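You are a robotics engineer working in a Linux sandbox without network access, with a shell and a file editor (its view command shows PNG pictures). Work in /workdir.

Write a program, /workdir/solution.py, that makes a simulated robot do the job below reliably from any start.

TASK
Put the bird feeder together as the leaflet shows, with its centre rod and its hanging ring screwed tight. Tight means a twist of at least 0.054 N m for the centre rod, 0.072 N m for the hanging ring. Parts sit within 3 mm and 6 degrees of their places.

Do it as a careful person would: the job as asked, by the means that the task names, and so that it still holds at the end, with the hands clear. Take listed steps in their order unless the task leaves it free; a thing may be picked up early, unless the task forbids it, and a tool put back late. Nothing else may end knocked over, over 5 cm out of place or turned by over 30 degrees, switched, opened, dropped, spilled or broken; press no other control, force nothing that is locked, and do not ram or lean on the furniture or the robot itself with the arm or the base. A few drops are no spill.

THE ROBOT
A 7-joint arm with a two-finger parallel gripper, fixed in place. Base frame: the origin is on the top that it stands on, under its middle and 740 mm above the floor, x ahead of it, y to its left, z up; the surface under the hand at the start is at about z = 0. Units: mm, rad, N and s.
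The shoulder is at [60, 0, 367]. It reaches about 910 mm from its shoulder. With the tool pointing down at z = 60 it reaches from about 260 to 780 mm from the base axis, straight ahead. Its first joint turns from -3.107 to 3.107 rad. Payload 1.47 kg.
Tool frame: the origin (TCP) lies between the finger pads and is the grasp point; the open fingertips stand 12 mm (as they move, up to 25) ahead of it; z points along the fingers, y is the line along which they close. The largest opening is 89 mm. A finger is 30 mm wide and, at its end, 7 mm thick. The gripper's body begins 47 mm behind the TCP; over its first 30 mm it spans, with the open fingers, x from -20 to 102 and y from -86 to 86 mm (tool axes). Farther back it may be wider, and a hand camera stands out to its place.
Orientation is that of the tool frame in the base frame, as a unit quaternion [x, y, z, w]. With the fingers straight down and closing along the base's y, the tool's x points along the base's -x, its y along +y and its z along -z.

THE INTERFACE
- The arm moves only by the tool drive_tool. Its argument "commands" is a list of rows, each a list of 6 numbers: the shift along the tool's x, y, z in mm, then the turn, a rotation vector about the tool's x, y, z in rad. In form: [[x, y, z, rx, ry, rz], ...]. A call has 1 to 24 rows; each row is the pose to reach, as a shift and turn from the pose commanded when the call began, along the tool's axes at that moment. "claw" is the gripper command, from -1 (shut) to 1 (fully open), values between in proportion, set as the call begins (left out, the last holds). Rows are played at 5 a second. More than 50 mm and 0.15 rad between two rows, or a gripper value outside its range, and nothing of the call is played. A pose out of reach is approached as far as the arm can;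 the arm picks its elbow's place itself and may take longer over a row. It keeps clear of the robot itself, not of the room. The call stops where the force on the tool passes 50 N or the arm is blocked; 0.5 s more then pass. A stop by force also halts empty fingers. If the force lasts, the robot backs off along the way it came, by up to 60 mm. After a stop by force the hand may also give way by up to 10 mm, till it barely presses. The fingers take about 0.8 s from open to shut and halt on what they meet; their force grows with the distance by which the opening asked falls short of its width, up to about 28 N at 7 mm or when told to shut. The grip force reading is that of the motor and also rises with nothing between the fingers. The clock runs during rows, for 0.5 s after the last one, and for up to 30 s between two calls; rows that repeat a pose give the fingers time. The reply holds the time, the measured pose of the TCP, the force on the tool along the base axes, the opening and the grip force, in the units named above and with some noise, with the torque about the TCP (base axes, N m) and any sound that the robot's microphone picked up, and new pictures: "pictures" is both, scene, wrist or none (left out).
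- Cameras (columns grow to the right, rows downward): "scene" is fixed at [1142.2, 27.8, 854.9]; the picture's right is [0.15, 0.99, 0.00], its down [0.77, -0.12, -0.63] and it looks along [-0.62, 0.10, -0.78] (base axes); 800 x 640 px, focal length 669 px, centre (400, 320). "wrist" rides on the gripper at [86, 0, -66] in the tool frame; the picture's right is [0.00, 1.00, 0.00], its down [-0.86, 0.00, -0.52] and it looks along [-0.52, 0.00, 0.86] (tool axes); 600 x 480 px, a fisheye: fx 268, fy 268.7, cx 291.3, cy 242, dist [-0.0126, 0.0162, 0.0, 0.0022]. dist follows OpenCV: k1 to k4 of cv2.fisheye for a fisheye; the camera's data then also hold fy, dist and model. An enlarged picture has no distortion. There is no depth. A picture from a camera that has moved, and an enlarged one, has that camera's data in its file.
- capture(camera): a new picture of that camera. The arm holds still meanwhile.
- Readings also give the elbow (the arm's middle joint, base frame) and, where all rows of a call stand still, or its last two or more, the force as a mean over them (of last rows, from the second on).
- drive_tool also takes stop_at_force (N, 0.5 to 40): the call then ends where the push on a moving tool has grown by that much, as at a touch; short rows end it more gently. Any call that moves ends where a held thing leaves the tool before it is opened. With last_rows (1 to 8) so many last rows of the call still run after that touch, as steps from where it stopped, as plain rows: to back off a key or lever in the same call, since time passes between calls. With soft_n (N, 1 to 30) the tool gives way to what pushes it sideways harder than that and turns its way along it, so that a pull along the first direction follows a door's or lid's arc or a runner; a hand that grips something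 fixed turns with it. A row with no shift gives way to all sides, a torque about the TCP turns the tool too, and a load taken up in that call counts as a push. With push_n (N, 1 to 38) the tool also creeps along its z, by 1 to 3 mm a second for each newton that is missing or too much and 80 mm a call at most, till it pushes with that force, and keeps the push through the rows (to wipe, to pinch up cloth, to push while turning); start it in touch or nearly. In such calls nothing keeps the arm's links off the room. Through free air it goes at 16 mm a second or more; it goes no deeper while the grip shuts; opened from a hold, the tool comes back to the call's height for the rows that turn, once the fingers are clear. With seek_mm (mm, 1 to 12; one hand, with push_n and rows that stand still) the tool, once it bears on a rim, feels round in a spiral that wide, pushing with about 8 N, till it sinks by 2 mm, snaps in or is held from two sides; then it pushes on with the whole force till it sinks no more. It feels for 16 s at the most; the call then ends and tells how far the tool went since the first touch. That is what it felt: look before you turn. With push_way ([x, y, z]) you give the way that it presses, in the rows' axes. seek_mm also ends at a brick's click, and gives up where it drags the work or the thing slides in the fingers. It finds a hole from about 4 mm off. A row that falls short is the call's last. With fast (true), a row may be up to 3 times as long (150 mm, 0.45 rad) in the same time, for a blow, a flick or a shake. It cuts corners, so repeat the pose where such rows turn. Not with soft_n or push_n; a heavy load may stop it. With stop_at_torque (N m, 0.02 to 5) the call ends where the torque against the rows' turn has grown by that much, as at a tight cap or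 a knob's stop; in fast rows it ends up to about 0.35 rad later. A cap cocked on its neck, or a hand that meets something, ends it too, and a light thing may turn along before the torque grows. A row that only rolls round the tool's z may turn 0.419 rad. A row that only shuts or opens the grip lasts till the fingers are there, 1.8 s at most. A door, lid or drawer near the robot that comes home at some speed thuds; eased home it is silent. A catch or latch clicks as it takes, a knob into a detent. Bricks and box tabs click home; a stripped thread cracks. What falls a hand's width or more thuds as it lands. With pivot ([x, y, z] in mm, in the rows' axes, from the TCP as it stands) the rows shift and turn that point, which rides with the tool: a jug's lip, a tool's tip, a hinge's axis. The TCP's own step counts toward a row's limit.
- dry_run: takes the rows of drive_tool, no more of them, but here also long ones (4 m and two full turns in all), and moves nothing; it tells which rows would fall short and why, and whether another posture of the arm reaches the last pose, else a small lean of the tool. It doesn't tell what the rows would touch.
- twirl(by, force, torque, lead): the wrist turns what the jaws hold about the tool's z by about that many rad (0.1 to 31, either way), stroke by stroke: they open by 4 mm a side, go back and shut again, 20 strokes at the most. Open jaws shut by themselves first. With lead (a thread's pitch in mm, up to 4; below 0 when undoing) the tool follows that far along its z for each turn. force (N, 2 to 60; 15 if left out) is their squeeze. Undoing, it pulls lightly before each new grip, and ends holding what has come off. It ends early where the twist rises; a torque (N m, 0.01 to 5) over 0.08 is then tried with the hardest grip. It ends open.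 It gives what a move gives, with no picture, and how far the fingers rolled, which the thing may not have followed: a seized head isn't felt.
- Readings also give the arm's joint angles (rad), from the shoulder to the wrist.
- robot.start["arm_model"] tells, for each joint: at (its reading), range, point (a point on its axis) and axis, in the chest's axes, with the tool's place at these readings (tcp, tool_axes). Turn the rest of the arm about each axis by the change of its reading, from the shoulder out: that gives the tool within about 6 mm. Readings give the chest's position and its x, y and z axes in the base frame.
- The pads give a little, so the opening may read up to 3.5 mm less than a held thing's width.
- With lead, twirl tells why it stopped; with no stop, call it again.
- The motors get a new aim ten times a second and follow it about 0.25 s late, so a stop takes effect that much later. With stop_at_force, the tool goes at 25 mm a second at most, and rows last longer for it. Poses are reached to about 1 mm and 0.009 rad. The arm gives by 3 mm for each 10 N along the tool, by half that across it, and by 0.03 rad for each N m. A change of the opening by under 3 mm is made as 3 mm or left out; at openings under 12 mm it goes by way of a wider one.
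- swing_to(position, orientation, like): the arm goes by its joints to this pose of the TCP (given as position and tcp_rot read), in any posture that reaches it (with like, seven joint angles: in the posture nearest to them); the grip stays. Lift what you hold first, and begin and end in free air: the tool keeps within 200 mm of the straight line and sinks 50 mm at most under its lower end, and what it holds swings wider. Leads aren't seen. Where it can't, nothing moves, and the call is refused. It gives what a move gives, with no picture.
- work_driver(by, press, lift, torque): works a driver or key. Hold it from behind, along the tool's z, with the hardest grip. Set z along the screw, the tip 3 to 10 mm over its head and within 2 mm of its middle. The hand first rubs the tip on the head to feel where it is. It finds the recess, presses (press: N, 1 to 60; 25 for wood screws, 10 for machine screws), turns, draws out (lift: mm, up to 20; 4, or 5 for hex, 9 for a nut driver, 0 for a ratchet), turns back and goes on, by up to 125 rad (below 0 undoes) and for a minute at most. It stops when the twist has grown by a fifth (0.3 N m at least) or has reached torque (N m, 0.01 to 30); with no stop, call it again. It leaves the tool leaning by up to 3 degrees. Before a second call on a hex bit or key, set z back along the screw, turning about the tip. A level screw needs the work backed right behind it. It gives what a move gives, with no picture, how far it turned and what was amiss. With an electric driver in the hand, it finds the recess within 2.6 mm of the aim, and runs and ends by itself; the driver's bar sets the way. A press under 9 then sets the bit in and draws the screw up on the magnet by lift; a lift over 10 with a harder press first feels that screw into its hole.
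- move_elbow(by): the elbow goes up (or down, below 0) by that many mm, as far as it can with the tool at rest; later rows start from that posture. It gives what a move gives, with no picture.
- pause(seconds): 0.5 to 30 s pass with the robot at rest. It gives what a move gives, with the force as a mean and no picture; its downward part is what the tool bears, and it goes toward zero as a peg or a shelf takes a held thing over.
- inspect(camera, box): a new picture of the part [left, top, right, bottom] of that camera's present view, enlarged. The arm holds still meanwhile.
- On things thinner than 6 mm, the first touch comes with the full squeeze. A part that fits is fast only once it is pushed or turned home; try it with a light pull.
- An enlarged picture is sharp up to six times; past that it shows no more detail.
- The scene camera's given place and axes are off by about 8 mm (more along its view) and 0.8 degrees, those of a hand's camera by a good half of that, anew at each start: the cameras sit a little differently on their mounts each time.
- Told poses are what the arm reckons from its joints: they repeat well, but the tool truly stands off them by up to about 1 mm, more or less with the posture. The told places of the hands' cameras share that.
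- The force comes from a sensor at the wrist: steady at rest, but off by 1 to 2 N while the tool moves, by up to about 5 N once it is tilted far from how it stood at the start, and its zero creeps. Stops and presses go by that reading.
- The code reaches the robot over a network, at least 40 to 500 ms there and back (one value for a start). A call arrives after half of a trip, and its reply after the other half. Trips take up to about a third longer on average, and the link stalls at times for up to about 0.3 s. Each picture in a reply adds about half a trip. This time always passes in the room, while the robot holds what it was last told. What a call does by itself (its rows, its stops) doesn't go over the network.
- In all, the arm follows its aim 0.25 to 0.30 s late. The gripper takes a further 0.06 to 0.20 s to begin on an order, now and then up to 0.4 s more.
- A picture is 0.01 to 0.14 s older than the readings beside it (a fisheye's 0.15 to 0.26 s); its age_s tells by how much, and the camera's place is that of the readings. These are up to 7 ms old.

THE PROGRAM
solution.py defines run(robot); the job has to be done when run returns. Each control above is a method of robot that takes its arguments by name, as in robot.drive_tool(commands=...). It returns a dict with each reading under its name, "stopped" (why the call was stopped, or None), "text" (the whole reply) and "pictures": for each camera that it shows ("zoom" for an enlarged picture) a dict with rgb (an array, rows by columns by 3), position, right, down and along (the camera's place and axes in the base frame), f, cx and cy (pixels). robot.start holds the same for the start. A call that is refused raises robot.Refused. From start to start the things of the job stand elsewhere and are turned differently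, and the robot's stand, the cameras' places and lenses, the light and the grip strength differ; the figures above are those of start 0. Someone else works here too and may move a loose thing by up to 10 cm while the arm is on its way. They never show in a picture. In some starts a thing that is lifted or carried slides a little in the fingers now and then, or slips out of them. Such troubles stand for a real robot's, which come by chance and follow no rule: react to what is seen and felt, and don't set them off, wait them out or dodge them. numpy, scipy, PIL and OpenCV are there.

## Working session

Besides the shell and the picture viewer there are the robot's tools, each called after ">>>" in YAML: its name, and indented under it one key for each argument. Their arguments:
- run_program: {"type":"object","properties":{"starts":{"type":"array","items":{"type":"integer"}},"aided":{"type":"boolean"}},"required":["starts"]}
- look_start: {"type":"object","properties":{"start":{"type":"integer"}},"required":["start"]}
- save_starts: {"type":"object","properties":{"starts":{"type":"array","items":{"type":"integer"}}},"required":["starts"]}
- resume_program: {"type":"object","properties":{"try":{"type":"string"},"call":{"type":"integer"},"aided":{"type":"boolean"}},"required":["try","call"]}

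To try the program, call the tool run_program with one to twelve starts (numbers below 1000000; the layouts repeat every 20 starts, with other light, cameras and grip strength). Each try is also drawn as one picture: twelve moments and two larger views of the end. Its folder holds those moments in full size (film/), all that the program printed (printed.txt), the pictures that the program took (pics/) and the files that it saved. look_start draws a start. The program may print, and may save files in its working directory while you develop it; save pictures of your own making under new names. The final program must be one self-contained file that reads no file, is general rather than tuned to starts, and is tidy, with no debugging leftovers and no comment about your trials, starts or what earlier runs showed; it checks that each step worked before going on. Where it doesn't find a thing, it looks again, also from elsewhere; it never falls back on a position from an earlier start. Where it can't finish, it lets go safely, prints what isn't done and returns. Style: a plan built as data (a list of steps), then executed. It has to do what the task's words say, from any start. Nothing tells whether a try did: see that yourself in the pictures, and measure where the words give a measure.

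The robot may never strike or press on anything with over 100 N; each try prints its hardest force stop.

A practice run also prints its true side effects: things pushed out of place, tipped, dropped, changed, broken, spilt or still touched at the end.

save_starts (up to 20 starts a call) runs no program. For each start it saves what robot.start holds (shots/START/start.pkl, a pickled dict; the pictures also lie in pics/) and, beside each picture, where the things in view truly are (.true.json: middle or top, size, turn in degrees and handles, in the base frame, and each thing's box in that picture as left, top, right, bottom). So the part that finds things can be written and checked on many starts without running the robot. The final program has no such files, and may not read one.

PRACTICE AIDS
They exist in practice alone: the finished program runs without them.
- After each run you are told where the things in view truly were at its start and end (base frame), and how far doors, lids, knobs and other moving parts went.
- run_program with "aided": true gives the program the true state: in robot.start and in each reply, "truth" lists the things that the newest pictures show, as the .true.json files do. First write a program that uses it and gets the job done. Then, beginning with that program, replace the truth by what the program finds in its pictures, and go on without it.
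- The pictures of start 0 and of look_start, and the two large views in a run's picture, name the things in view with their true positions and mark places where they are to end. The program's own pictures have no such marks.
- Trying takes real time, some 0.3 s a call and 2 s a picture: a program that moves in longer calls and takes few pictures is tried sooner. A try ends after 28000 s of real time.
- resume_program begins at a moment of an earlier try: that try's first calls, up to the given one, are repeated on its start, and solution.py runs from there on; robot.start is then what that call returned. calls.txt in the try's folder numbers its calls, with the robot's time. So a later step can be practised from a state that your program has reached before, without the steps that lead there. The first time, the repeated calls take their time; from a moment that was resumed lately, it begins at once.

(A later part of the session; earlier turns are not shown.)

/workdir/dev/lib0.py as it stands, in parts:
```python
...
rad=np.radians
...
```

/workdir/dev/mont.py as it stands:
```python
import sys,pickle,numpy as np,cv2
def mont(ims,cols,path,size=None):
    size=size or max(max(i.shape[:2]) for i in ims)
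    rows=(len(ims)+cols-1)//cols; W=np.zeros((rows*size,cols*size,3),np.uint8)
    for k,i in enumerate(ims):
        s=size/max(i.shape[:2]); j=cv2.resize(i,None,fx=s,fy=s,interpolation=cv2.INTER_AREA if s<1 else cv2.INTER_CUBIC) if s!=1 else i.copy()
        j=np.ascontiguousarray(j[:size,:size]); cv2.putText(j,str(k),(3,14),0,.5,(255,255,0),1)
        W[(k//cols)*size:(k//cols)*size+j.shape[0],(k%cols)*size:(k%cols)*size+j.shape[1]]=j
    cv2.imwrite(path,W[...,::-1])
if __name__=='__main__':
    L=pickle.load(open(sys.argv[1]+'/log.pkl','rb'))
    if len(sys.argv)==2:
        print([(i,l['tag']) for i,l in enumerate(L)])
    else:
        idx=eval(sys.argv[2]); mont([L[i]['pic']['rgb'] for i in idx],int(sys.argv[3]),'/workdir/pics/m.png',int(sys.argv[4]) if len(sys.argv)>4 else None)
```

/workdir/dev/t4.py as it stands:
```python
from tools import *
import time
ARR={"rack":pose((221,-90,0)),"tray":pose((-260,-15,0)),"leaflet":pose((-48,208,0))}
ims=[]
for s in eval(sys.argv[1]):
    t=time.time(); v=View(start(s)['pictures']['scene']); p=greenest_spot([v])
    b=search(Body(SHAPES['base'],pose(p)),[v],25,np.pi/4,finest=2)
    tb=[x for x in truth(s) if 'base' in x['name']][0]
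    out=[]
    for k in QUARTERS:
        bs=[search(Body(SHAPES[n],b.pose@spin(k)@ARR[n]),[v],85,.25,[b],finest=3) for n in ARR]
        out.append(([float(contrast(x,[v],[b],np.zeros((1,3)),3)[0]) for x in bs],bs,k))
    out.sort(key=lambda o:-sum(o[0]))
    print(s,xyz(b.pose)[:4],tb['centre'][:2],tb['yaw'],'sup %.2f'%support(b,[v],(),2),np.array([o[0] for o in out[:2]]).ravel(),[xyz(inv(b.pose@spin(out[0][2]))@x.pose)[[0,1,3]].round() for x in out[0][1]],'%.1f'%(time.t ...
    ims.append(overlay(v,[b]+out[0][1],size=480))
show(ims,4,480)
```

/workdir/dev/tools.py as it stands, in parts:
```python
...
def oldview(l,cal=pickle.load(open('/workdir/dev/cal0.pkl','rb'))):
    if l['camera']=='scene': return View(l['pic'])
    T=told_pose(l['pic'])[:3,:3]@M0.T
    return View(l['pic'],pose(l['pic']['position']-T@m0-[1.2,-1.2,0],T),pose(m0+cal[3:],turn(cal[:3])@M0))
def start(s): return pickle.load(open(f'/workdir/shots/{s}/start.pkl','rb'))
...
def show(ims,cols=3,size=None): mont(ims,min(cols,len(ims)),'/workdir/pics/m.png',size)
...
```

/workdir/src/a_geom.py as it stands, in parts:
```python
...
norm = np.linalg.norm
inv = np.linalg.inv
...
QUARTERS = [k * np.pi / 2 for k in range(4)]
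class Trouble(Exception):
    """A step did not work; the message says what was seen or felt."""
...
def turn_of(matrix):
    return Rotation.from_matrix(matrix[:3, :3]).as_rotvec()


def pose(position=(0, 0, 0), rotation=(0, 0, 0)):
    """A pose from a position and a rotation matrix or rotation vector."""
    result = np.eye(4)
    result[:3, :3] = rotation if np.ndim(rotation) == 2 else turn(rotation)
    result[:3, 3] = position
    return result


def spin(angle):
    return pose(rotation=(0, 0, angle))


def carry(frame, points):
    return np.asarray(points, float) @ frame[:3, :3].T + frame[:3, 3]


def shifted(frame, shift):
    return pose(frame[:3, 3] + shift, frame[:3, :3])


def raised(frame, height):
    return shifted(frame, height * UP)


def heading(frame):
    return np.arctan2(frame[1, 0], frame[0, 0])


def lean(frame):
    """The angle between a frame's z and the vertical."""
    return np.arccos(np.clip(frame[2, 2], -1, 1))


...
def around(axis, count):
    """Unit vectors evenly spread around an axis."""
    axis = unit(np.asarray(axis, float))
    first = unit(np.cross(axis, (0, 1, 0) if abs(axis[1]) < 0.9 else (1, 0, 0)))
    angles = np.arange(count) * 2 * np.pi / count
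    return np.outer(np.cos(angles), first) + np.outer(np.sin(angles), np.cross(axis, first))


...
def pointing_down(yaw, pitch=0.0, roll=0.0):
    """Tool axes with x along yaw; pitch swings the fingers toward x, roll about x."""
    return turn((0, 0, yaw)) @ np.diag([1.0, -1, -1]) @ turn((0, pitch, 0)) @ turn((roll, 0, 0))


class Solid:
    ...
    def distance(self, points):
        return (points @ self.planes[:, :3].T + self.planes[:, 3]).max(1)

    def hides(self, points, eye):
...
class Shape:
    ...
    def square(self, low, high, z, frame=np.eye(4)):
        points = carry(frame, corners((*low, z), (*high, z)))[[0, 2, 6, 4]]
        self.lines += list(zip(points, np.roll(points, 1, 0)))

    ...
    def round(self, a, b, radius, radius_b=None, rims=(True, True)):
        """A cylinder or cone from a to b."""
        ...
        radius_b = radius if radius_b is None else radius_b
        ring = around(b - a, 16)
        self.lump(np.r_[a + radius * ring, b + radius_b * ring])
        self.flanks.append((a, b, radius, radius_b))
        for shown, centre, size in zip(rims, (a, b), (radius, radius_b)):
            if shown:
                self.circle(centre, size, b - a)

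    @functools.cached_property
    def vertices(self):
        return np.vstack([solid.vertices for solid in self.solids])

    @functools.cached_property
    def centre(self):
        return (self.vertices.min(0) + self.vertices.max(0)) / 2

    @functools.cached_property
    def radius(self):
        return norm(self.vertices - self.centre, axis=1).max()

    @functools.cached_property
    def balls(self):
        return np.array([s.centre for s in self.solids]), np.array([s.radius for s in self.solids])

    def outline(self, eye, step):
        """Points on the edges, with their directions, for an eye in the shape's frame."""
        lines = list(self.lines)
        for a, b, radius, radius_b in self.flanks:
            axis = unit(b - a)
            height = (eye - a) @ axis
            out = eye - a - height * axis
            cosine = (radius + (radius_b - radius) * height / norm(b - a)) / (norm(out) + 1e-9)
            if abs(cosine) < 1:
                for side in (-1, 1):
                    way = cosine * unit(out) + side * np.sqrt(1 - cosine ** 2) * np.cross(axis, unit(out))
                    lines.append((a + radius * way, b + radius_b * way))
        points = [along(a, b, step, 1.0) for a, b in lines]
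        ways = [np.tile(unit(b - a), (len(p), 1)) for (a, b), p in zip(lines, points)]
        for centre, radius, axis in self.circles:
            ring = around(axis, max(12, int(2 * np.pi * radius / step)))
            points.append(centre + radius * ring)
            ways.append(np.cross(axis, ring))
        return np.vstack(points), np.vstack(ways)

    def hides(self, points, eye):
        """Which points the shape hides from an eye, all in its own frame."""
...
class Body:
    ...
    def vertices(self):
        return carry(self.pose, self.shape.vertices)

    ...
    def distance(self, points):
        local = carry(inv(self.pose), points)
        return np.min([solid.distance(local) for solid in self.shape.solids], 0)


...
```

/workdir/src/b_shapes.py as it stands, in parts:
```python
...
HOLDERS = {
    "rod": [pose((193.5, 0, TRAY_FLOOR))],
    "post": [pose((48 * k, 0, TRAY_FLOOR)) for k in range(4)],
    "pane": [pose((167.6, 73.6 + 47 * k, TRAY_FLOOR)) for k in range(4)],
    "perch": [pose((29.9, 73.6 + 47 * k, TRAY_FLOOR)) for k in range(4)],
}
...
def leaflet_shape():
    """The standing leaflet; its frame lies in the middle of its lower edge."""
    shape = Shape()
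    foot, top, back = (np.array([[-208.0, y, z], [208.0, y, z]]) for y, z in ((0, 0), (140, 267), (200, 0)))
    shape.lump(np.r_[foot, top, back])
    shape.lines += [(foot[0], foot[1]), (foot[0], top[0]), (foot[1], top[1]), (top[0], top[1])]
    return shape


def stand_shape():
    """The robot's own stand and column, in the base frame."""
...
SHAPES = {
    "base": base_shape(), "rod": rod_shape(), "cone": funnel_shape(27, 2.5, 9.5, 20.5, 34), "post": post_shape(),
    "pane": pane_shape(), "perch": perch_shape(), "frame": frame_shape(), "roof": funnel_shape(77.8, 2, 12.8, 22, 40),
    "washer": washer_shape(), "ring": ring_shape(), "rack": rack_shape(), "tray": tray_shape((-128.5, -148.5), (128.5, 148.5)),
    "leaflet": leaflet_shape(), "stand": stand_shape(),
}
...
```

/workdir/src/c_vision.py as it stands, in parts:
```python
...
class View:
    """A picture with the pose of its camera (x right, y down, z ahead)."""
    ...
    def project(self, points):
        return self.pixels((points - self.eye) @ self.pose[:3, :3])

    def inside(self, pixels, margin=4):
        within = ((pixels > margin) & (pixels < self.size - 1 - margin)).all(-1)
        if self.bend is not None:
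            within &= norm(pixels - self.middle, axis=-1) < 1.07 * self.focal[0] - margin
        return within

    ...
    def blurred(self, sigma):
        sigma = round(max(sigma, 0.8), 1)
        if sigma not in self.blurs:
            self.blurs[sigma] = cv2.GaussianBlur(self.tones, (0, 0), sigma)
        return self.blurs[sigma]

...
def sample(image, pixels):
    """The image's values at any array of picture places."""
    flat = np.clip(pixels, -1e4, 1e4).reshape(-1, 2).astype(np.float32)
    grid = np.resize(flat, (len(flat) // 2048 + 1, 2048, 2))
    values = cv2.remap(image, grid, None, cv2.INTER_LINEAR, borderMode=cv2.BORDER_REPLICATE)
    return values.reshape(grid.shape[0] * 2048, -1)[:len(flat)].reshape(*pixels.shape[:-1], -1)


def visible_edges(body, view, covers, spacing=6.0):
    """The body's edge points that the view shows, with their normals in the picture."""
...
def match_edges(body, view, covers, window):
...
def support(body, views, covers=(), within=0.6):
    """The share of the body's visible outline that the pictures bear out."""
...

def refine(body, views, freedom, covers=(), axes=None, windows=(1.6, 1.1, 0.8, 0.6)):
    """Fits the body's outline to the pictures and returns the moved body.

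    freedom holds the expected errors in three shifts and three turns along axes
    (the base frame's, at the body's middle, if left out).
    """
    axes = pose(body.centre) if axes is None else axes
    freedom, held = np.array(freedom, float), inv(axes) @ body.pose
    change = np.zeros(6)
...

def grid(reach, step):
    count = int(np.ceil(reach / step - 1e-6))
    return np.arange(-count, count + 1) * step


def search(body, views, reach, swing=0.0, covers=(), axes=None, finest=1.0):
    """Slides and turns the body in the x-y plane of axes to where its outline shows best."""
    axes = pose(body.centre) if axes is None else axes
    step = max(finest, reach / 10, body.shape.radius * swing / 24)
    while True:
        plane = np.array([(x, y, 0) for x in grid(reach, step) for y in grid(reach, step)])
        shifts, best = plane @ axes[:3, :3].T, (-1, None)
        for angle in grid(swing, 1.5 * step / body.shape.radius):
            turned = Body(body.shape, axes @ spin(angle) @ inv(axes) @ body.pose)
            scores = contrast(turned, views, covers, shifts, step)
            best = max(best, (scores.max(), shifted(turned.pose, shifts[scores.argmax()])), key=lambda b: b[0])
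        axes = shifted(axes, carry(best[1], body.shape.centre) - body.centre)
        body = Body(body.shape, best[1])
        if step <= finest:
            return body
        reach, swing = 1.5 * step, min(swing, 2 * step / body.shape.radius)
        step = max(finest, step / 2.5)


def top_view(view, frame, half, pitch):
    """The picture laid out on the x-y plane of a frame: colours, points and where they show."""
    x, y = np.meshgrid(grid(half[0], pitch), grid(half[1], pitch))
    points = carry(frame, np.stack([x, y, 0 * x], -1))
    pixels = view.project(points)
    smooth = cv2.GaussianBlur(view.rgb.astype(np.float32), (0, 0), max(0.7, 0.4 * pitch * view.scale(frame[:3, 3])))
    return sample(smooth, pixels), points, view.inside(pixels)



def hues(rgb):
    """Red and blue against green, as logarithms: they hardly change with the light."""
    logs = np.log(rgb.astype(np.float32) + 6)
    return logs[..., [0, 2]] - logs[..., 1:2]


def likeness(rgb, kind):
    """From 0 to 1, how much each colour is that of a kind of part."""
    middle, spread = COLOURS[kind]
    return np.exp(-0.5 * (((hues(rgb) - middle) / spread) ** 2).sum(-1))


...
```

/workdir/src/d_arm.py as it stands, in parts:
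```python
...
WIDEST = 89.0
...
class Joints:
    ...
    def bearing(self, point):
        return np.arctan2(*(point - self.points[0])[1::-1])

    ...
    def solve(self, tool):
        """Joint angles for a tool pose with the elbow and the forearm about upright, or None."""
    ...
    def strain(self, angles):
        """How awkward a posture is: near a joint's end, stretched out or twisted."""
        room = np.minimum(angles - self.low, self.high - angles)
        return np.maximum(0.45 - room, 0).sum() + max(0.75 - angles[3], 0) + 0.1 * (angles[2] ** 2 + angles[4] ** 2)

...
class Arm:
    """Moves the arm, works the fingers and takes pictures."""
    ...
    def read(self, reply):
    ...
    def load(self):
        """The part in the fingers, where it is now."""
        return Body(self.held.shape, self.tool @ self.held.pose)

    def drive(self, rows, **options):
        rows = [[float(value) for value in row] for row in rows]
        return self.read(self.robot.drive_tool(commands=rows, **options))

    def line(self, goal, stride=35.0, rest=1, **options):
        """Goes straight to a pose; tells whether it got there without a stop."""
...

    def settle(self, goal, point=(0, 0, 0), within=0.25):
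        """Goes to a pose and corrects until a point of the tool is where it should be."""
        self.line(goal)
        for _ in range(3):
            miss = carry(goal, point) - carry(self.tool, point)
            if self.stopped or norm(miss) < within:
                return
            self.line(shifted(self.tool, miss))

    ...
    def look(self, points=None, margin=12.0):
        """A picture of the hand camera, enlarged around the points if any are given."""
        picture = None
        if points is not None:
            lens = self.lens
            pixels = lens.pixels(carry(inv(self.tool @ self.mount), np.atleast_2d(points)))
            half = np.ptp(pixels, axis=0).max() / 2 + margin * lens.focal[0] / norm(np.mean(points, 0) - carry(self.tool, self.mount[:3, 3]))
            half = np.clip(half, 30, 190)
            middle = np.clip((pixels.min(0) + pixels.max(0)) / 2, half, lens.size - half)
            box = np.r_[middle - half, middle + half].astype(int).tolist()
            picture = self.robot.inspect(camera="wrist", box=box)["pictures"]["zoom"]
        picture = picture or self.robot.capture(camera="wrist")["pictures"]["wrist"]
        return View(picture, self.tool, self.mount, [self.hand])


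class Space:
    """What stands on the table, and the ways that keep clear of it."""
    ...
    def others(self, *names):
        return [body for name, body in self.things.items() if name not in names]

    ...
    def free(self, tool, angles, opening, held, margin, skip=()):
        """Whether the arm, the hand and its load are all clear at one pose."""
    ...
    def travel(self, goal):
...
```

View /workdir/pics/m.png

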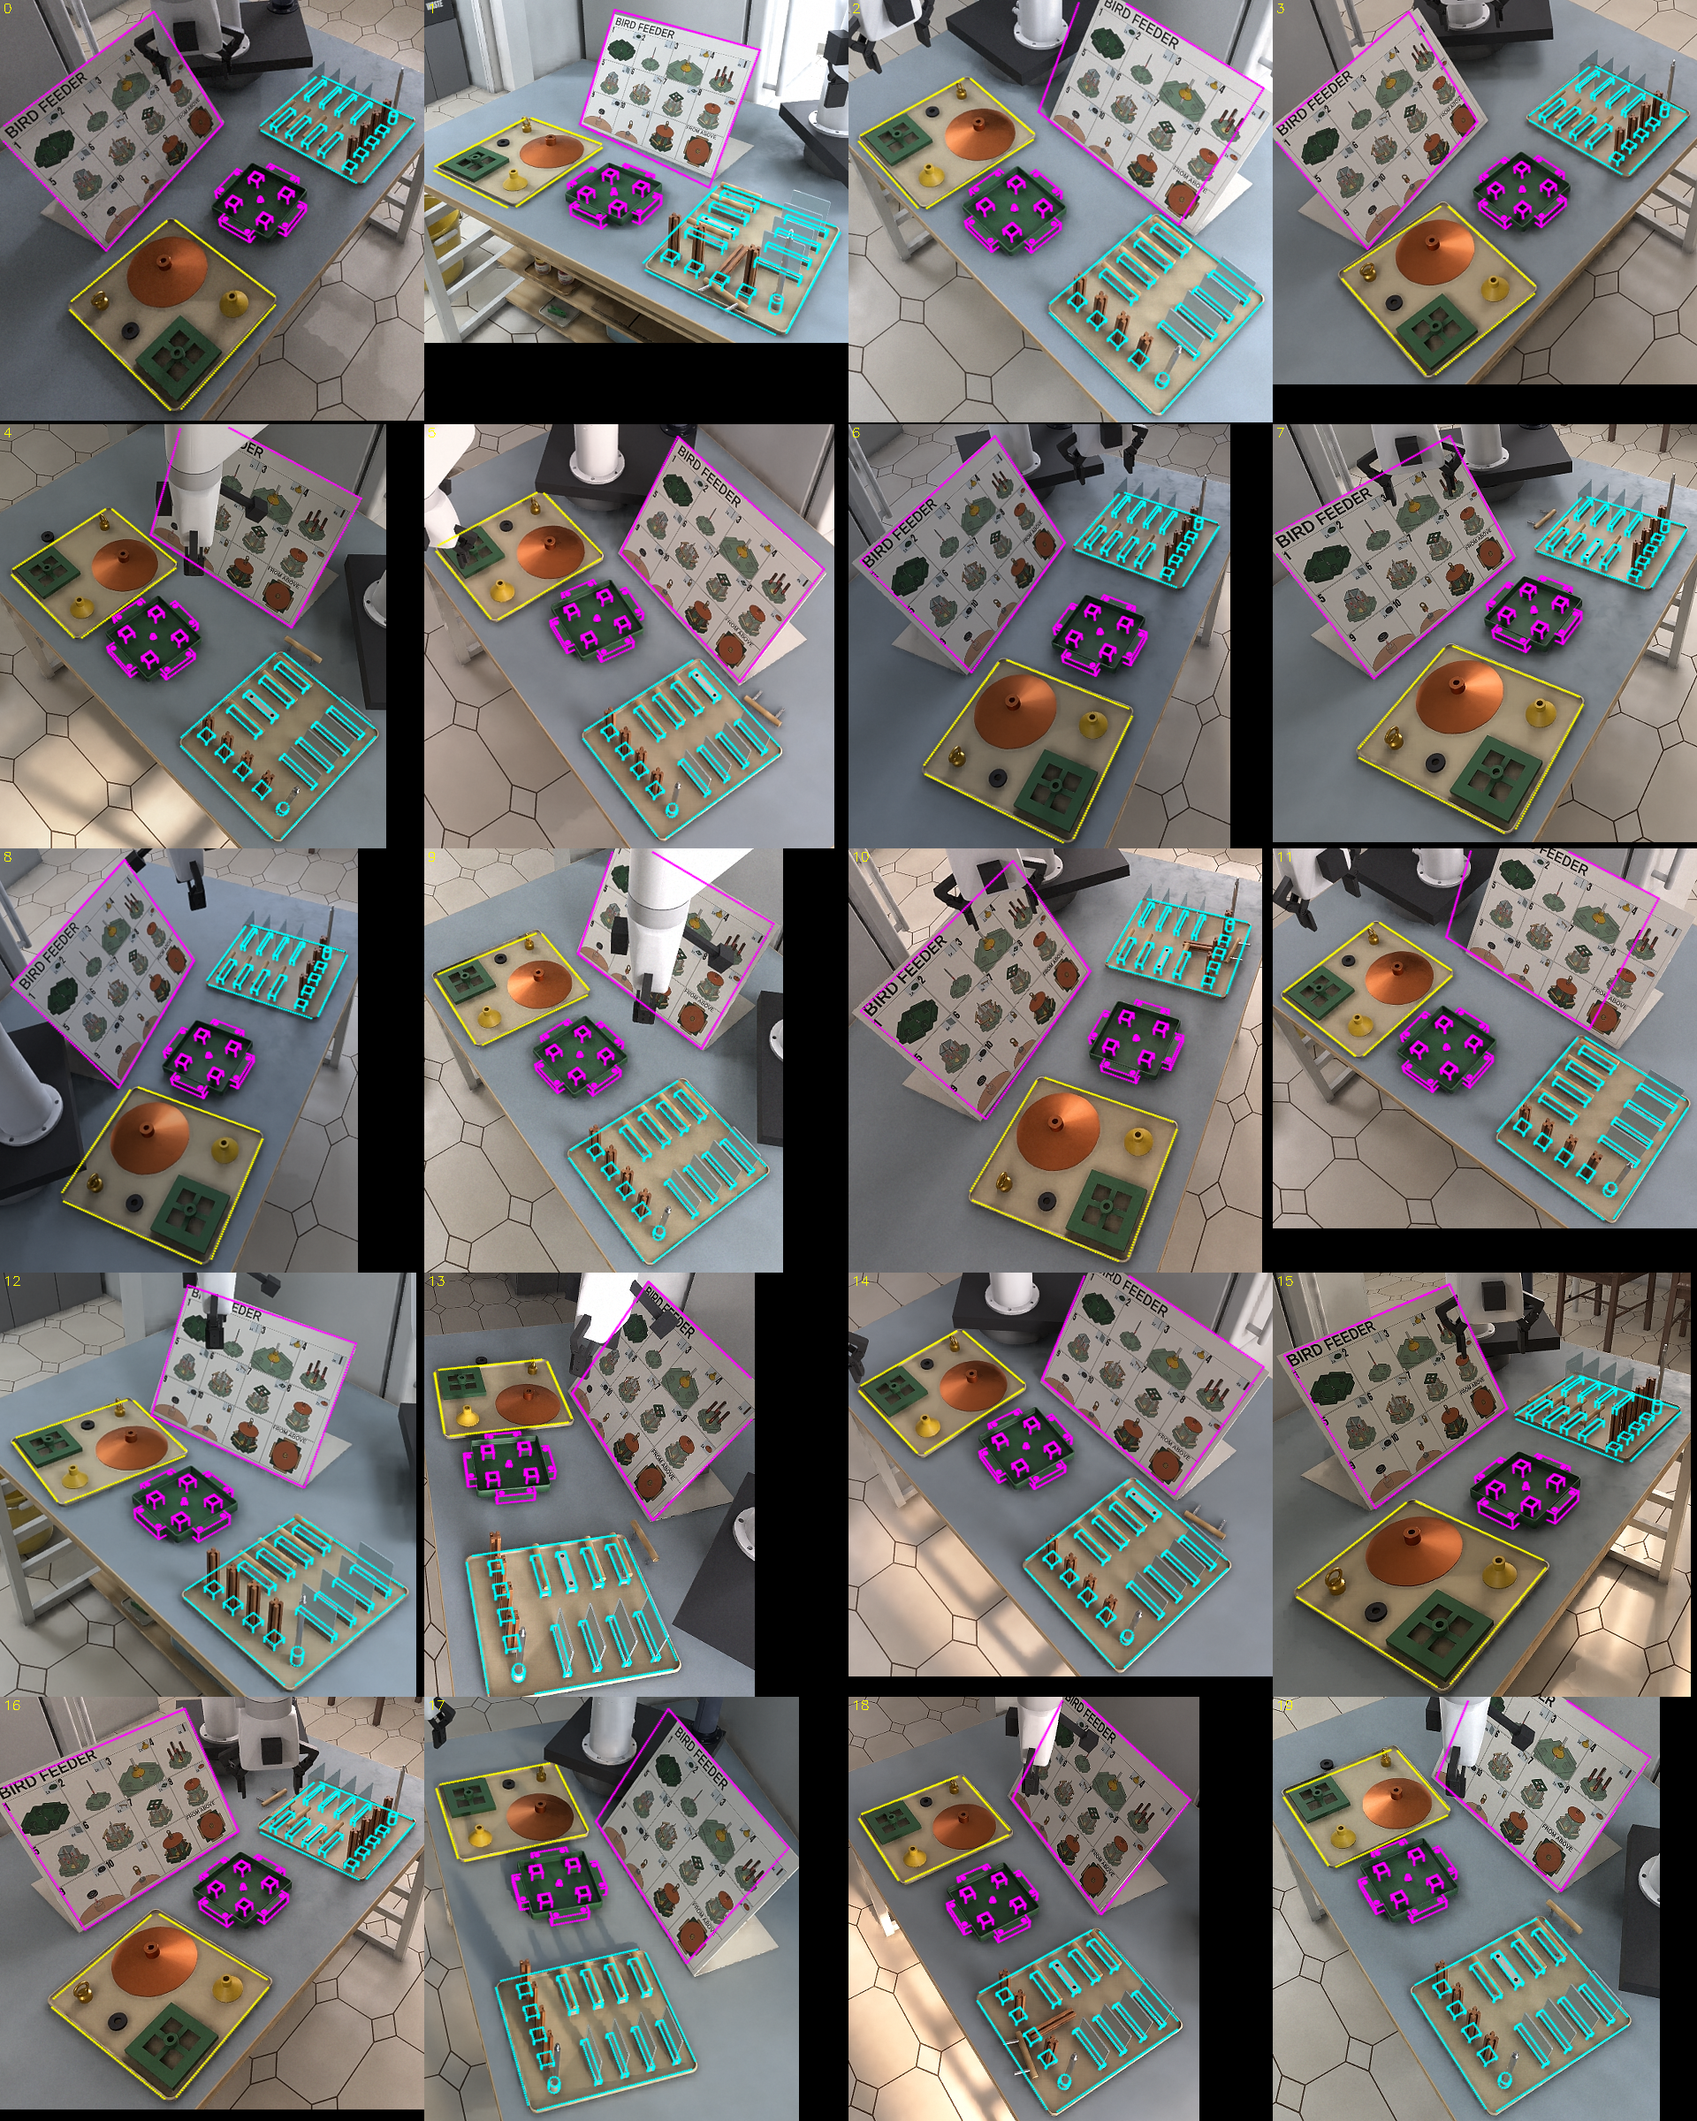

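```bash
cd /workdir; ls src dev; python3 -c "
exec(open('dev/tools.py').read())
L4=pickle.load(open('runs/004_start0/log.pkl','rb'))
print([(i,l['tag'],l['camera']) for i,l in enumerate(L4)])
ims=[]
lf=pose((431.45,254.64,0),(0,0,rad(135)))@pose((-269,299,0),(0,0,rad(6)))
sl=np.arctan2(267,140)
face=lf@pose((0,0,0),(sl,0,0))@pose((0,150,0))
for v in (oldview(L4[0]),View(start(0)['pictures']['scene'])):
    c,p,sh=top_view(v,face,(240,180),0.6); ims.append(c[::-1].astype(np.uint8))
show(ims,2,800)
"
```

```text
dev:
cal0.pkl
cal1.py
e1.py
e2.py
e3.py
e4.py
e5.py
lib0.py
m1.py
m2.py
m3.py
m4.py
m5.py
meas.py
mont.py
t1.py
t2.py
t3.py
t4.py
tools.py

src:
a_geom.py
b_shapes.py
c_vision.py
d_arm.py
[(0, 'base', 'wrist'), (1, 'base', 'wrist'), (2, 'base', 'wrist'), (3, 'base', 'wrist'), (4, 'base', 'wrist'), (5, 'base', 'wrist'), (6, 'base', 'wrist'), (7, 'base', 'wrist'), (8, 'base', 'wrist'), (9, 'tray1', 'wrist'), (10, 'tray1', 'wrist'), (11, 'part', 'wrist'), (12, 'part', 'wrist'), (13, 'part', 'wrist'), (14, 'part', 'wrist'), (15, 'tray1', 'wrist'), (16, 'part', 'wrist'), (17, 'part', 'wrist'), (18, 'part', 'wrist'), (19, 'part', 'wrist'), (20, 'tray1', 'wrist'), (21, 'part', 'wrist'), (22, 'part', 'wrist'), (23, 'part', 'wrist'), (24, 'part', 'wrist'), (25, 'tray1', 'wrist'), (26, 'part', 'wrist'), (27, 'part', 'wrist'), (28, 'part', 'wrist'), (29, 'part', 'wrist'), (30, 'tray2', 'wrist'), (31, 'tray2', 'wrist'), (32, 'part', 'wrist')]
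```

View /workdir/pics/m.png

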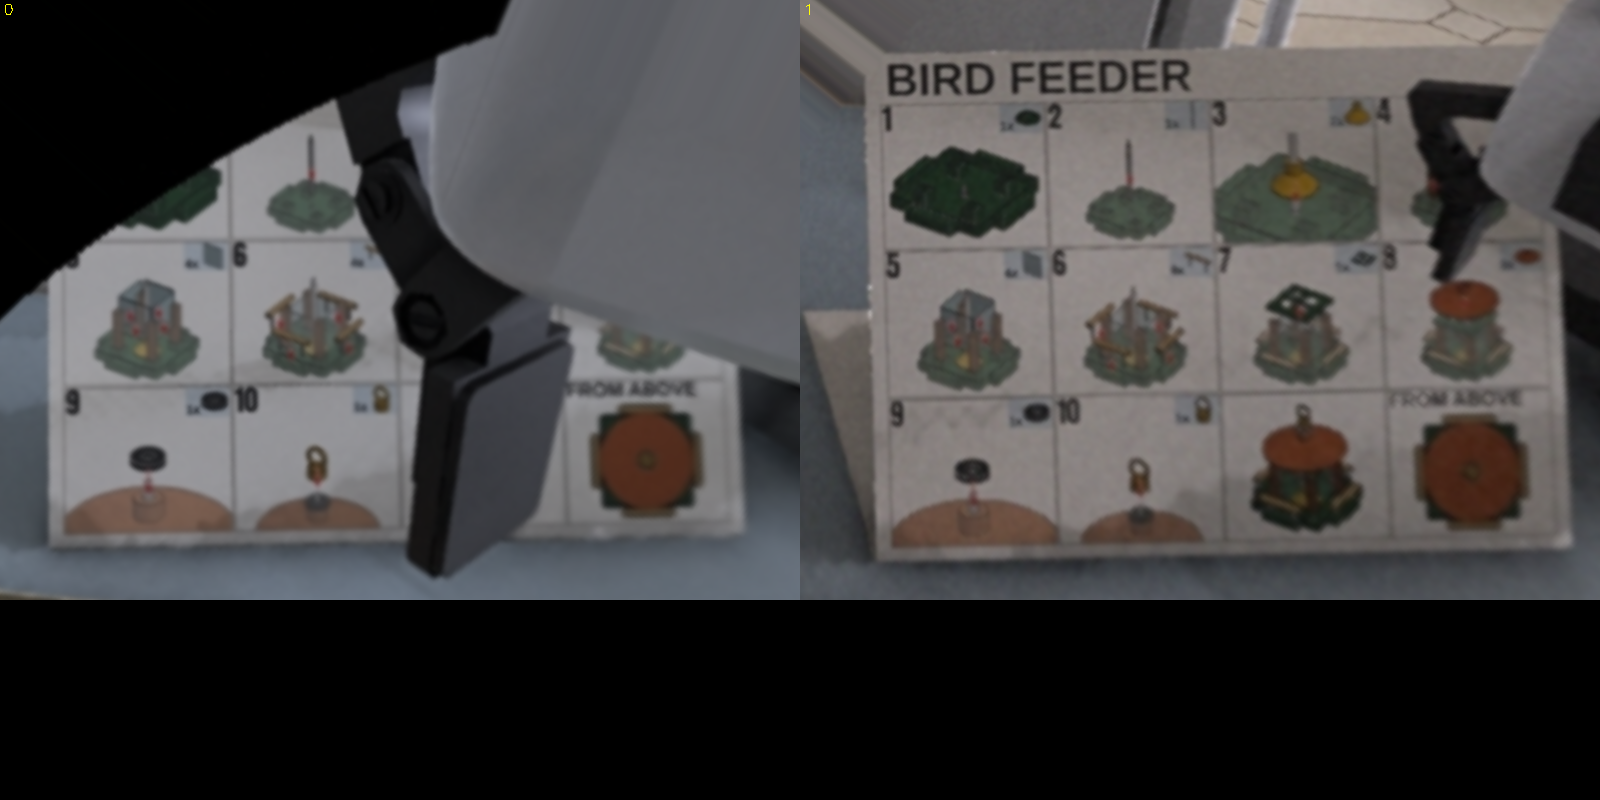

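```bash
cd /workdir; python3 - <<'E'
p='src/b_shapes.py'; s=open(p).read()
s=s.replace("""(foot[1], top[1]), (top[0], top[1])]
    return shape""","""(foot[1], top[1]), (top[0], top[1])]
    sheet = pose((0, -1, 0), (np.arctan2(267, 140), 0, 0))
    shape.square((-186, 196), (-110, 240), 0, sheet)
    shape.square((122, 19), (182, 79), 0, sheet)
    return shape""")
s=s[:s.index("\nCOLOURS")]+'''
# Red and blue against green and the brightness, as logarithms: the usual values and their spread.
COLOURS = {
    "base": ((-0.55, -0.33, 0), (0.2, 0.16, 9)), "frame": ((-0.55, -0.33, 0), (0.2, 0.16, 9)),
    "cone": ((0.17, -1.2, 0), (0.12, 0.4, 9)), "ring": ((0.3, -1.1, -0.5), (0.17, 0.45, 1)),
    "post": ((0.52, -0.45, -0.7), (0.17, 0.2, 1)), "roof": ((0.68, -0.58, 0), (0.2, 0.22, 9)),
    "perch": ((0.23, -0.45, 0), (0.1, 0.13, 0.6)), "washer": ((0, 0.05, -1.3), (0.2, 0.22, 0.45)),
    "rod": ((0, 0, 0), (0.15, 0.2, 1)), "pane": ((-0.1, 0.05, 0), (0.12, 0.14, 0.5)),
}
'''
open(p,'w').write(s)

p='src/a_geom.py'; s=open(p).read()
s=s.replace('''    def outline(self, eye, step):''','''    @functools.cached_property
    def core(self):
        """Some points spread through the inside."""
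        points = np.random.default_rng(0).uniform(self.vertices.min(0), self.vertices.max(0), (600, 3))
        return points[np.min([solid.distance(points) for solid in self.solids], 0) < -0.7][:30]

    def outline(self, eye, step):''')
open(p,'w').write(s)

p='src/c_vision.py'; s=open(p).read()
a=s.index("def refine("); b=s.index("def grid(")
s=s[:a]+'''def fit_outlines(sightings, placed, size, windows, first=None):
    """Fits some numbers, each expected near 0 with a spread of 1, to edges in pictures.

    sightings holds (shape, view, covers); placed(numbers) gives the pose of each shape.
    first holds the poses at which edges are sought the first time, if other than these.
    """
    change = np.zeros(size)
    for window in windows:
        poses, first = first or placed(change), None
        matches = [match_edges(Body(shape, at), view, covers, window) for (shape, view, covers), at in zip(sightings, poses)]
        points = [carry(inv(at), match.points) for at, match in zip(poses, matches)]
        trust = np.concatenate([match.weights * min(1.0, 40 / (len(match.points) + 1)) for match in matches]) / 0.2 ** 2
        if len(trust) < 6:
            break

        def misses(numbers):
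            return np.concatenate([match.misses(view, carry(at, local)) for match, (_, view, _), at, local
                                   in zip(matches, sightings, placed(numbers), points)])

        for _ in range(4):
            miss = misses(change)
            slopes = np.array([(misses(change + 1e-3 * step) - miss) / 1e-3 for step in np.eye(size)]).T
            weights = trust / (1 + (miss / max(0.35 * window, np.median(abs(miss)))) ** 2)
            change -= np.linalg.solve(slopes.T * weights @ slopes + np.eye(size), slopes.T @ (weights * miss) + change)
    return change


def nudge(numbers, freedom):
    change = numbers * np.array(freedom, float)
    return pose(change[:3], change[3:])


def refine(body, views, freedom, covers=(), axes=None, windows=(1.6, 1.1, 0.8, 0.6)):
    """Fits the body's outline to the pictures and returns the moved body.

    freedom holds the expected errors in three shifts and three turns along axes
    (the base frame's, at the body's middle, if left out).
    """
    axes = pose(body.centre) if axes is None else axes
    held = inv(axes) @ body.pose

    def placed(numbers):
        return [axes @ nudge(numbers, freedom) @ held] * len(views)

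    return Body(body.shape, placed(fit_outlines([(body.shape, view, covers) for view in views], placed, 6, windows))[0])


def contrast(body, views, covers, shifts, step):
    """For each shift of the body, how strongly the pictures change across its outline."""
    total, count = np.zeros(len(shifts)), 0
    for view in views:
        reach = max(0.6 * step * view.scale(body.centre), 1.2)
        points, normals = visible_edges(body, view, covers, max(7.0, 2 * reach))
        if len(points):
            pixels, image = view.project(points + shifts[:, None]), view.blurred(0.45 * reach)
            change = norm(sample(image, pixels + reach * normals) - sample(image, pixels - reach * normals), axis=2)
            total += (change / (change + 14) * view.inside(pixels)).sum(1)
            count += len(points)
    return total / max(count, 20)


'''+s[b:]
a=s.index("def hues(")
s=s[:a]+'''def likeness(view, kind):
    """From 0 to 1, how much each pixel has the colour of a kind of part."""
    logs = np.log(cv2.GaussianBlur(view.rgb.astype(np.float32), (0, 0), 1.0) + 6)
    green = logs[..., 1:2]
    colour = np.concatenate([logs[..., [0, 2]] - green, green - np.percentile(green, 65)], -1)
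    middle, spread = COLOURS[kind]
    return np.exp(-0.5 * (((colour - middle) / spread) ** 2).sum(-1)).astype(np.float32)


def greenest_spot(views):
    """Where on the table the pictures show the largest patch of the base's green."""
    points, green = plane_grid((700, 900), 6.0) + (400, 0, 14), 0
    for view in views:
        pixels = view.project(points)
        green = green + sample(likeness(view, "base"), pixels)[..., 0] * view.inside(pixels)
    green = cv2.GaussianBlur(green.astype(np.float32), (0, 0), 7.5)
    return points.reshape(-1, 3)[green.argmax()] * (1, 1, 0)
'''
a=s.index("def top_view("); b=s.index("def likeness(")
s=s[:a]+s[b:]
s=s.replace('''def search(body''','''def plane_grid(reach, step):
    x, y = np.meshgrid(grid(reach[0], step), grid(reach[1], step))
    return np.stack([x, y, 0 * x], -1)


def search(body''')
s=s.replace('''        plane = np.array([(x, y, 0) for x in grid(reach, step) for y in grid(reach, step)])
        shifts, best = plane @ axes[:3, :3].T, (-1, None)''','''        shifts, best = plane_grid((reach, reach), step).reshape(-1, 3) @ axes[:3, :3].T, (-1, None)''')
open(p,'w').write(s)
E
cat > src/e_sight.py <<'E'

# ---------------------------------------------------------------- finding the things

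# Where to look first for the things around the feeder base: in its frame, and how far around.
AROUND_BASE = {"rack": ((220, -90, 0), 90), "tray": ((-260, -20, 0), 90), "leaflet": ((0, 200, 0), 130)}
FLAT = (3, 3, 0.5, 0.002, 0.002, 0.03)


def kind_of(name):
    return name.split()[0]


class Sight:
    """Looks for the things and keeps their places up to date."""

    def __init__(self, arm, space):
        self.arm, self.space, self.things = arm, space, space.things

    def viewpoint(self, point, distance, side, pitch=0.0):
        """A free tool pose from which the hand camera faces a point; side turns it about the point."""
        joints, camera = self.arm.joints, carry(self.arm.mount, (0, 0, 1)) - self.arm.mount[:3, 3]
        options = itertools.product(np.arange(-2.0, 2.01, 0.25), (-0.3, 0, 0.25, 0.5, 0.75, 1.0), (1.0, 1.3, 1.7))
        tall = [body for body in self.space.others() if body.vertices[:, 2].max() > 200]
        for turned, tilt, scale in sorted(options, key=lambda o: abs(o[0] - side) + 1.5 * abs(o[1] - pitch) + 2 * o[2]):
            axes = pointing_down(joints.bearing(point) + turned, tilt)
            tool = pose(point - axes @ (self.arm.mount[:3, 3] + scale * distance * camera), axes)
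            angles, eye = joints.solve(tool), carry(tool, self.arm.mount[:3, 3])
            if (angles is not None and joints.strain(angles) < 0.25 and not any(b.hides(point[None], eye)[0] for b in tall)
                    and self.space.free(tool, angles, WIDEST, self.arm.held, 25)):
                return tool
        raise Trouble("no viewpoint is in reach")

    def view(self, body, distance, side, pitch=0.0, margin=12.0):
        self.space.travel(self.viewpoint(body.centre, distance, side, pitch))
        self.arm.rest()
        return self.arm.look(body.vertices, margin)

    def sketch(self):
        """Places the base, the trays and the leaflet roughly, from the fixed camera."""
        arm = self.arm
        arm.line(raised(arm.tool, max(420 - arm.tool[2, 3], 0)))
        for swing in (0, 0.5, -1.0):
            if swing:
                self.space.travel(pose(arm.joints.points[0]) @ spin(swing) @ pose(-arm.joints.points[0]) @ arm.tool)
            views = [View(arm.robot.capture(camera="scene")["pictures"]["scene"], covers=[arm.hand])]
            base = search(Body(SHAPES["base"], pose(greenest_spot(views))), views, 25, np.pi / 4, finest=2)
            guesses = [{name: search(Body(SHAPES[name], base.pose @ spin(side) @ pose(place)), views, reach, 0.25, finest=3)
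                        for name, (place, reach) in AROUND_BASE.items()} for side in QUARTERS]
            found = max(guesses, key=lambda guess: sum(support(body, views, within=2) for body in guess.values()))
            if min(support(body, views, within=2) for body in (base, found["rack"], found["tray"])) > 0.5:
                self.things.update(found, base=base)
                return self.fill_holders()
        raise Trouble("the feeder base and the trays were not found")

    def fill_holders(self):
        for kind, holders in HOLDERS.items():
            for number, holder in enumerate(holders, 1):
                self.things[f"{kind} {number}"] = Body(SHAPES[kind], self.things["rack"].pose @ holder)

    def calibrate(self):
        """Finds how the hand camera really sits, from pictures of the base all around."""
        base, mount, views, apparent = self.things["base"], self.arm.mount, [], []
        for side, pitch, reach in ((-1.9, 0, 45), (-0.7, 0.5, 20), (0.5, 0, 20), (1.9, 0, 20)):
            views.append(self.view(base, 230, side, pitch, margin=reach))
            base = refine(search(base, views[-1:], reach, 0.08), views[-1:], (5, 5, 5, 0.01, 0.01, 0.03), windows=(3, 2, 1))
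            if support(base, views[-1:]) < 0.4:
                raise Trouble("the feeder base is not where it was seen")
            apparent.append(base.pose)
            base = Body(base.shape, pose(base.pose[:3, 3] * (1, 1, 0), (0, 0, heading(base.pose))))

        def unpack(numbers):
            return mount @ nudge(numbers[:6], (6,) * 3 + (0.01,) * 3), base.pose @ nudge(numbers[6:], (9, 9, 0.15, 0, 0, 0.03))

        def placed(numbers):
            camera, place = unpack(numbers)
            return [view.pose @ inv(view.tool @ camera) @ place for view in views]

        sightings = [(base.shape, view, ()) for view in views]
        numbers = fit_outlines(sightings, placed, 12, (1.0, 1.5, 1.0, 0.8), apparent)
        if min(support(Body(base.shape, at), [view], within=0.9) for at, view in zip(placed(numbers), views)) < 0.4:
            raise Trouble("the pictures of the feeder base do not agree")
        self.arm.mount, place = unpack(numbers)
        shift = (place - self.things["base"].pose)[:3, 3] * (1, 1, 0)
        for body in self.space.others("stand", "base"):
            body.pose = shifted(body.pose, shift)
        self.things["base"].pose = place

    def survey(self):
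        self.sketch()
        self.calibrate()
        self.overviews = {}
        for name, sides in (("rack", (0.9, -0.9)), ("tray", (-0.6, 0.6))):
            body = self.things[name]
            views = self.overviews[name] = [self.view(body, 380, side, 0.4, margin=70) for side in sides]
            self.things[name] = refine(search(body, views, 30, 0.08), views, FLAT)
        self.fill_holders()
E
python3 - <<'E'
p='/workdir/src/d_arm.py'; s=open(p).read()
s=s.replace('''    def settle(self''','''    def rest(self):
        """Lets the arm come to rest, so that its readings hold for a picture."""
        self.drive([np.zeros(6)])

    def settle(self''')
s=s.replace("np.mean(points, 0)","np.atleast_2d(points).mean(0)")
open(p,'w').write(s)
E
cat > src/z_run.py <<'E'

def run(robot):
    arm = Arm(robot)
    space = Space(arm)
    sight = Sight(arm, space)
    sight.survey()
E
cat > dev/hook.py <<'E'


# ======== development hooks (not part of the final program)
import pickle as _pk, time as _time, traceback as _tb, sys as _sys
np.set_printoptions(precision=2, suppress=True, linewidth=220)
_LOG = []; _CALLS = [0]; _STATE = {}
def xyz(T): return np.r_[T[:3, 3], np.degrees(heading(T)), np.degrees(lean(T))].round(2)
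class _Robot:
    def __init__(s, r): s.r = r; s.start = r.start; s.Refused = r.Refused; s.f = open('calls.log', 'w')
    def __getattr__(s, name):
        def call(**k):
            t = _time.time(); a = getattr(s.r, name)(**k); _CALLS[0] += 1
            if a.get('truth'): _STATE['truth'] = a['truth']
            kk = {x: y for x, y in k.items() if x not in ('commands', 'like', 'orientation')}
            extra = [l for l in a['text'].split('\n') if l.split(':')[0] not in ('time', 'position', 'tcp_rot', 'ft_force', 'moment', 'finger_gap', 'grasp_force', 'joint angles', 'elbow', 'chest position', 'chest axes', "joints allow a turn about the tool's z of")] if name not in ('inspect', 'capture') else ''
            if name in ('inspect', 'capture'): print(_CALLS[0], name, kk, 'pic', len(_LOG), file=s.f, flush=True)
            else: print(_CALLS[0], name, kk, len(k.get('commands', ())), np.array(k['commands'][-1]) if 'commands' in k else '', '->', a.get('time'), a.get('position'), 'f', a.get('ft_force'), 'm', a.get('moment'), 'gap', a.get('finger_gap'), 'q', np.array(a.get('joint angles', [])), extra, '%.1fs' % (_time.time() - t), file=s.f, flush=True)
            return a
        return call
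_view_init = View.__init__
def _init(self, picture, tool=None, mount=None, covers=()):
    _view_init(self, picture, tool, mount, covers)
    arm = _STATE.get('arm'); space = _STATE.get('space')
    self.index = len(_LOG)
    _LOG.append(dict(pic=picture, tool=tool, mount=mount, call=_CALLS[0], opening=arm and arm.opening, truth=_STATE.get('truth'),
                     held=arm and arm.held and (_kind(arm.held), arm.held.pose.copy()),
                     things=space and {n: b.pose.copy() for n, b in space.things.items()}))
View.__init__ = _init
def _kind(body): return [k for k, v in SHAPES.items() if v is body.shape][0]
_space_init = Space.__init__
def _sinit(self, arm): _space_init(self, arm); _STATE.update(arm=arm, space=self)
Space.__init__ = _sinit
def dbg(*a): print('#%d' % _CALLS[0], *a)
_run = run
def run(robot):
    t = _time.time()
    try:
        (dev_main if 'dev_main' in globals() else _run)(_Robot(robot))
    except Exception:
        _tb.print_exc(file=_sys.stdout)
    finally:
        sp = _STATE.get('space')
        _pk.dump(dict(views=_LOG, things=sp and {n: b.pose for n, b in sp.things.items()}, mount=sp and sp.arm.mount), open('log.pkl', 'wb'))
        print('calls', _CALLS[0], 'pictures', len(_LOG), 'real %.0f s' % (_time.time() - t), 'cpu %.0f s' % _time.process_time())
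E
cat > build.sh <<'E'
#!/bin/bash
# build.sh            -> final program;  build.sh dev [extra.py] -> with development hooks
cd /workdir
if [ "$1" = dev ]; then cat src/*.py dev/hook.py $2 > solution.py; else cat src/*.py | grep -v '^\s*dbg(' > solution.py; fi
python3 -m py_compile solution.py && wc -l solution.py; rm -rf __pycache__
E
chmod +x build.sh
cat > dev/x1.py <<'E'

def dev_main(robot):
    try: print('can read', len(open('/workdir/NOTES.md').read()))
    except Exception as e: print('cannot read', e)
    arm = Arm(robot); space = Space(arm); sight = Sight(arm, space); m0 = arm.mount
    sight.survey()
    d = inv(m0) @ arm.mount; print('mount', d[:3, 3], turn_of(d) * 1000)
    for n in ('base', 'rack', 'tray', 'leaflet'): print(n, xyz(space.things[n].pose))
E
sed -i "s/top_view/plane_grid/" dev/tools.py; ./build.sh dev dev/x1.py; cd dev; sed -i 's/"leaflet":pose((-48,208,0))/"leaflet":pose((0,200,0))/; s/\[v\],85,.25,\[b\]/[v],AROUND_BASE[n][1],.25,[b]/; s/float(contrast(x,\[v\],\[b\],np.zeros((1,3)),3)\[0\])/support(x,[v],within=2)/' t4.py; python3 t4.py "[0,1,2,3,4,5,6,8,9,20,21,22,23,24,25,26,28,29,41,44]" | sed 's/array//g' | cut -c1-220
```

```text
1092 solution.py
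0 [501.81  53.45   0.   -42.19] [503.0, 42.0] 139.0 sup 0.82 [0.73 0.81 0.65 0.46 0.9  0.55] [([ 194., -111.,   -4.]), ([-281.,   -2.,   -6.]), ([-57., 209.,   4.])] 3.8
1 [570.    74.     0.    43.82] [578.0, 41.0] 134.0 sup 0.73 [0.57 0.81 0.5  0.4  0.75 0.58] [([194., -95.,   0.]), ([-264.,   -6.,    0.]), ([-62., 175.,  -8.])] 4.2
2 [ 355.45 -355.45    0.      0.  ] [346.0, -337.0] 0.0 sup 0.78 [0.78 0.85 0.73 0.34 0.91 0.49] [([225., -47.,   0.]), ([-247.,   20.,   -3.]), ([ 73., 218.,  -2.])] 4.1
3 [543.61  92.55   0.   -46.63] [571.0, 108.0] 132.0 sup 0.81 [0.67 0.91 0.72 0.37 0.68 0.54] [([209., -93.,   2.]), ([-277.,  -36.,   -4.]), ([-102.,  180.,   11.])] 3.8
4 [539.1   34.9    0.    40.56] [550.0, 34.0] 132.0 sup 0.83 [0.78 0.79 0.65 0.36 0.86 0.44] [([243., -57.,   3.]), ([-237.,   14.,    3.]), ([-39., 218.,   9.])] 3.9
5 [418.    68.9    0.    37.75] [426.0, 63.0] 38.0 sup 0.84 [0.75 0.81 0.67 0.35 0.93 0.46] [([ 243., -101.,    6.]), ([-251.,  -71.,    9.]), ([ 60., 158.,   6.])] 3.5
6 [593.61  34.55   0.    42.19] [594.0, 37.0] 132.0 sup 0.85 [0.82 0.93 0.57 0.35 0.97 0.38] [([225., -58.,  -2.]), ([-267.,   -1.,    2.]), ([  9., 207.,   3.])] 3.6
8 [553.61  11.1    0.    44.26] [553.0, 12.0] 134.0 sup 0.76 [0.64 0.9  0.62 0.4  0.92 0.59] [([ 198., -141.,    1.]), ([-272.,  -55.,    4.]), ([-74., 159.,  -5.])] 3.7
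9 [435.1   56.39   0.    42.19] [419.0, 65.0] 43.0 sup 0.81 [0.75 0.79 0.68 0.37 0.71 0.6 ] [([ 237., -121.,    2.]), ([-250.,  -51.,    4.]), ([ 56., 166.,   8.])] 3.5
20 [513.1   36.9    0.   -40.56] [503.0, 42.0] 139.0 sup 0.84 [0.78 0.81 0.54 0.36 0.85 0.4 ] [([ 197., -116.,   -4.]), ([-277.,    1.,   -7.]), ([-53., 212.,   3.])] 3.8
21 [571.61  41.1    0.   -46.63] [578.0, 41.0] 134.0 sup 0.86 [0.8  0.88 0.69 0.35 0.98 0.51] [([208., -91.,   2.]), ([-277.,   -6.,    2.]), ([-56., 201.,  -2.])] 3.7
22 [ 360.35 -336.      0.      0.  ] [346.0, -337.0] 0.0 sup 0.89 [0.84 0.93 0.66 0.41 0.98 0.55] [([230., -49.,   0.]), ([-248.,   23.,   -2.]), ([ 68., 228.,  -3.])] 3.9
23 [576.55  97.45   0.    43.82] [571.0, 108.0] 132.0 sup 0.85 [0.75 0.82 0.53 0.35 0.79 0.58] [([210., -99.,   2.]), ([-264.,  -27.,   -5.]), ([-109.,  182.,   10.])] 3.6
24 [554.    31.45   0.    42.19] [550.0, 34.0] 132.0 sup 0.87 [0.77 0.88 0.69 0.4  0.62 0.75] [([245., -64.,   2.]), ([-243.,   17.,    2.]), ([-34., 228.,   8.])] 3.9
25 [416.9   66.9    0.    37.75] [426.0, 63.0] 38.0 sup 0.85 [0.82 0.91 0.7  0.32 0.91 0.35] [([247., -97.,   7.]), ([-244.,  -71.,    8.]), ([ 57., 167.,   7.])] 4.0
26 [589.61  50.74   0.    41.  ] [594.0, 37.0] 132.0 sup 0.89 [0.65 0.88 0.67 0.46 0.98 0.6 ] [([209., -70.,  -2.]), ([-265.,    1.,    3.]), ([ 14., 208.,   4.])] 3.8
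28 [539.61   0.55   0.    43.82] [553.0, 12.0] 134.0 sup 0.86 [0.76 0.94 0.71 0.41 0.74 0.48] [([ 209., -134.,    0.]), ([-272.,  -56.,    2.]), ([-63., 165.,  -5.])] 3.5
29 [425.45  72.9    0.    42.19] [419.0, 65.0] 43.0 sup 0.77 [0.69 0.82 0.64 0.38 0.84 0.46] [([ 231., -125.,    2.]), ([-248.,  -59.,    4.]), ([ 61., 168.,   8.])] 3.3
41 [576.55  33.45   0.   -46.63] [578.0, 41.0] 134.0 sup 0.82 [0.83 0.96 0.65 0.37 0.9  0.32] [([208., -91.,   2.]), ([-281.,   -8.,    2.]), ([-69., 202.,  -3.])] 3.5
44 [562.19  24.9    0.    42.19] [550.0, 34.0] 132.0 sup 0.85 [0.85 0.86 0.59 0.39 0.85 0.43] [([246., -60.,   2.]), ([-237.,   13.,    3.]), ([-30., 223.,   8.])] 3.9
```

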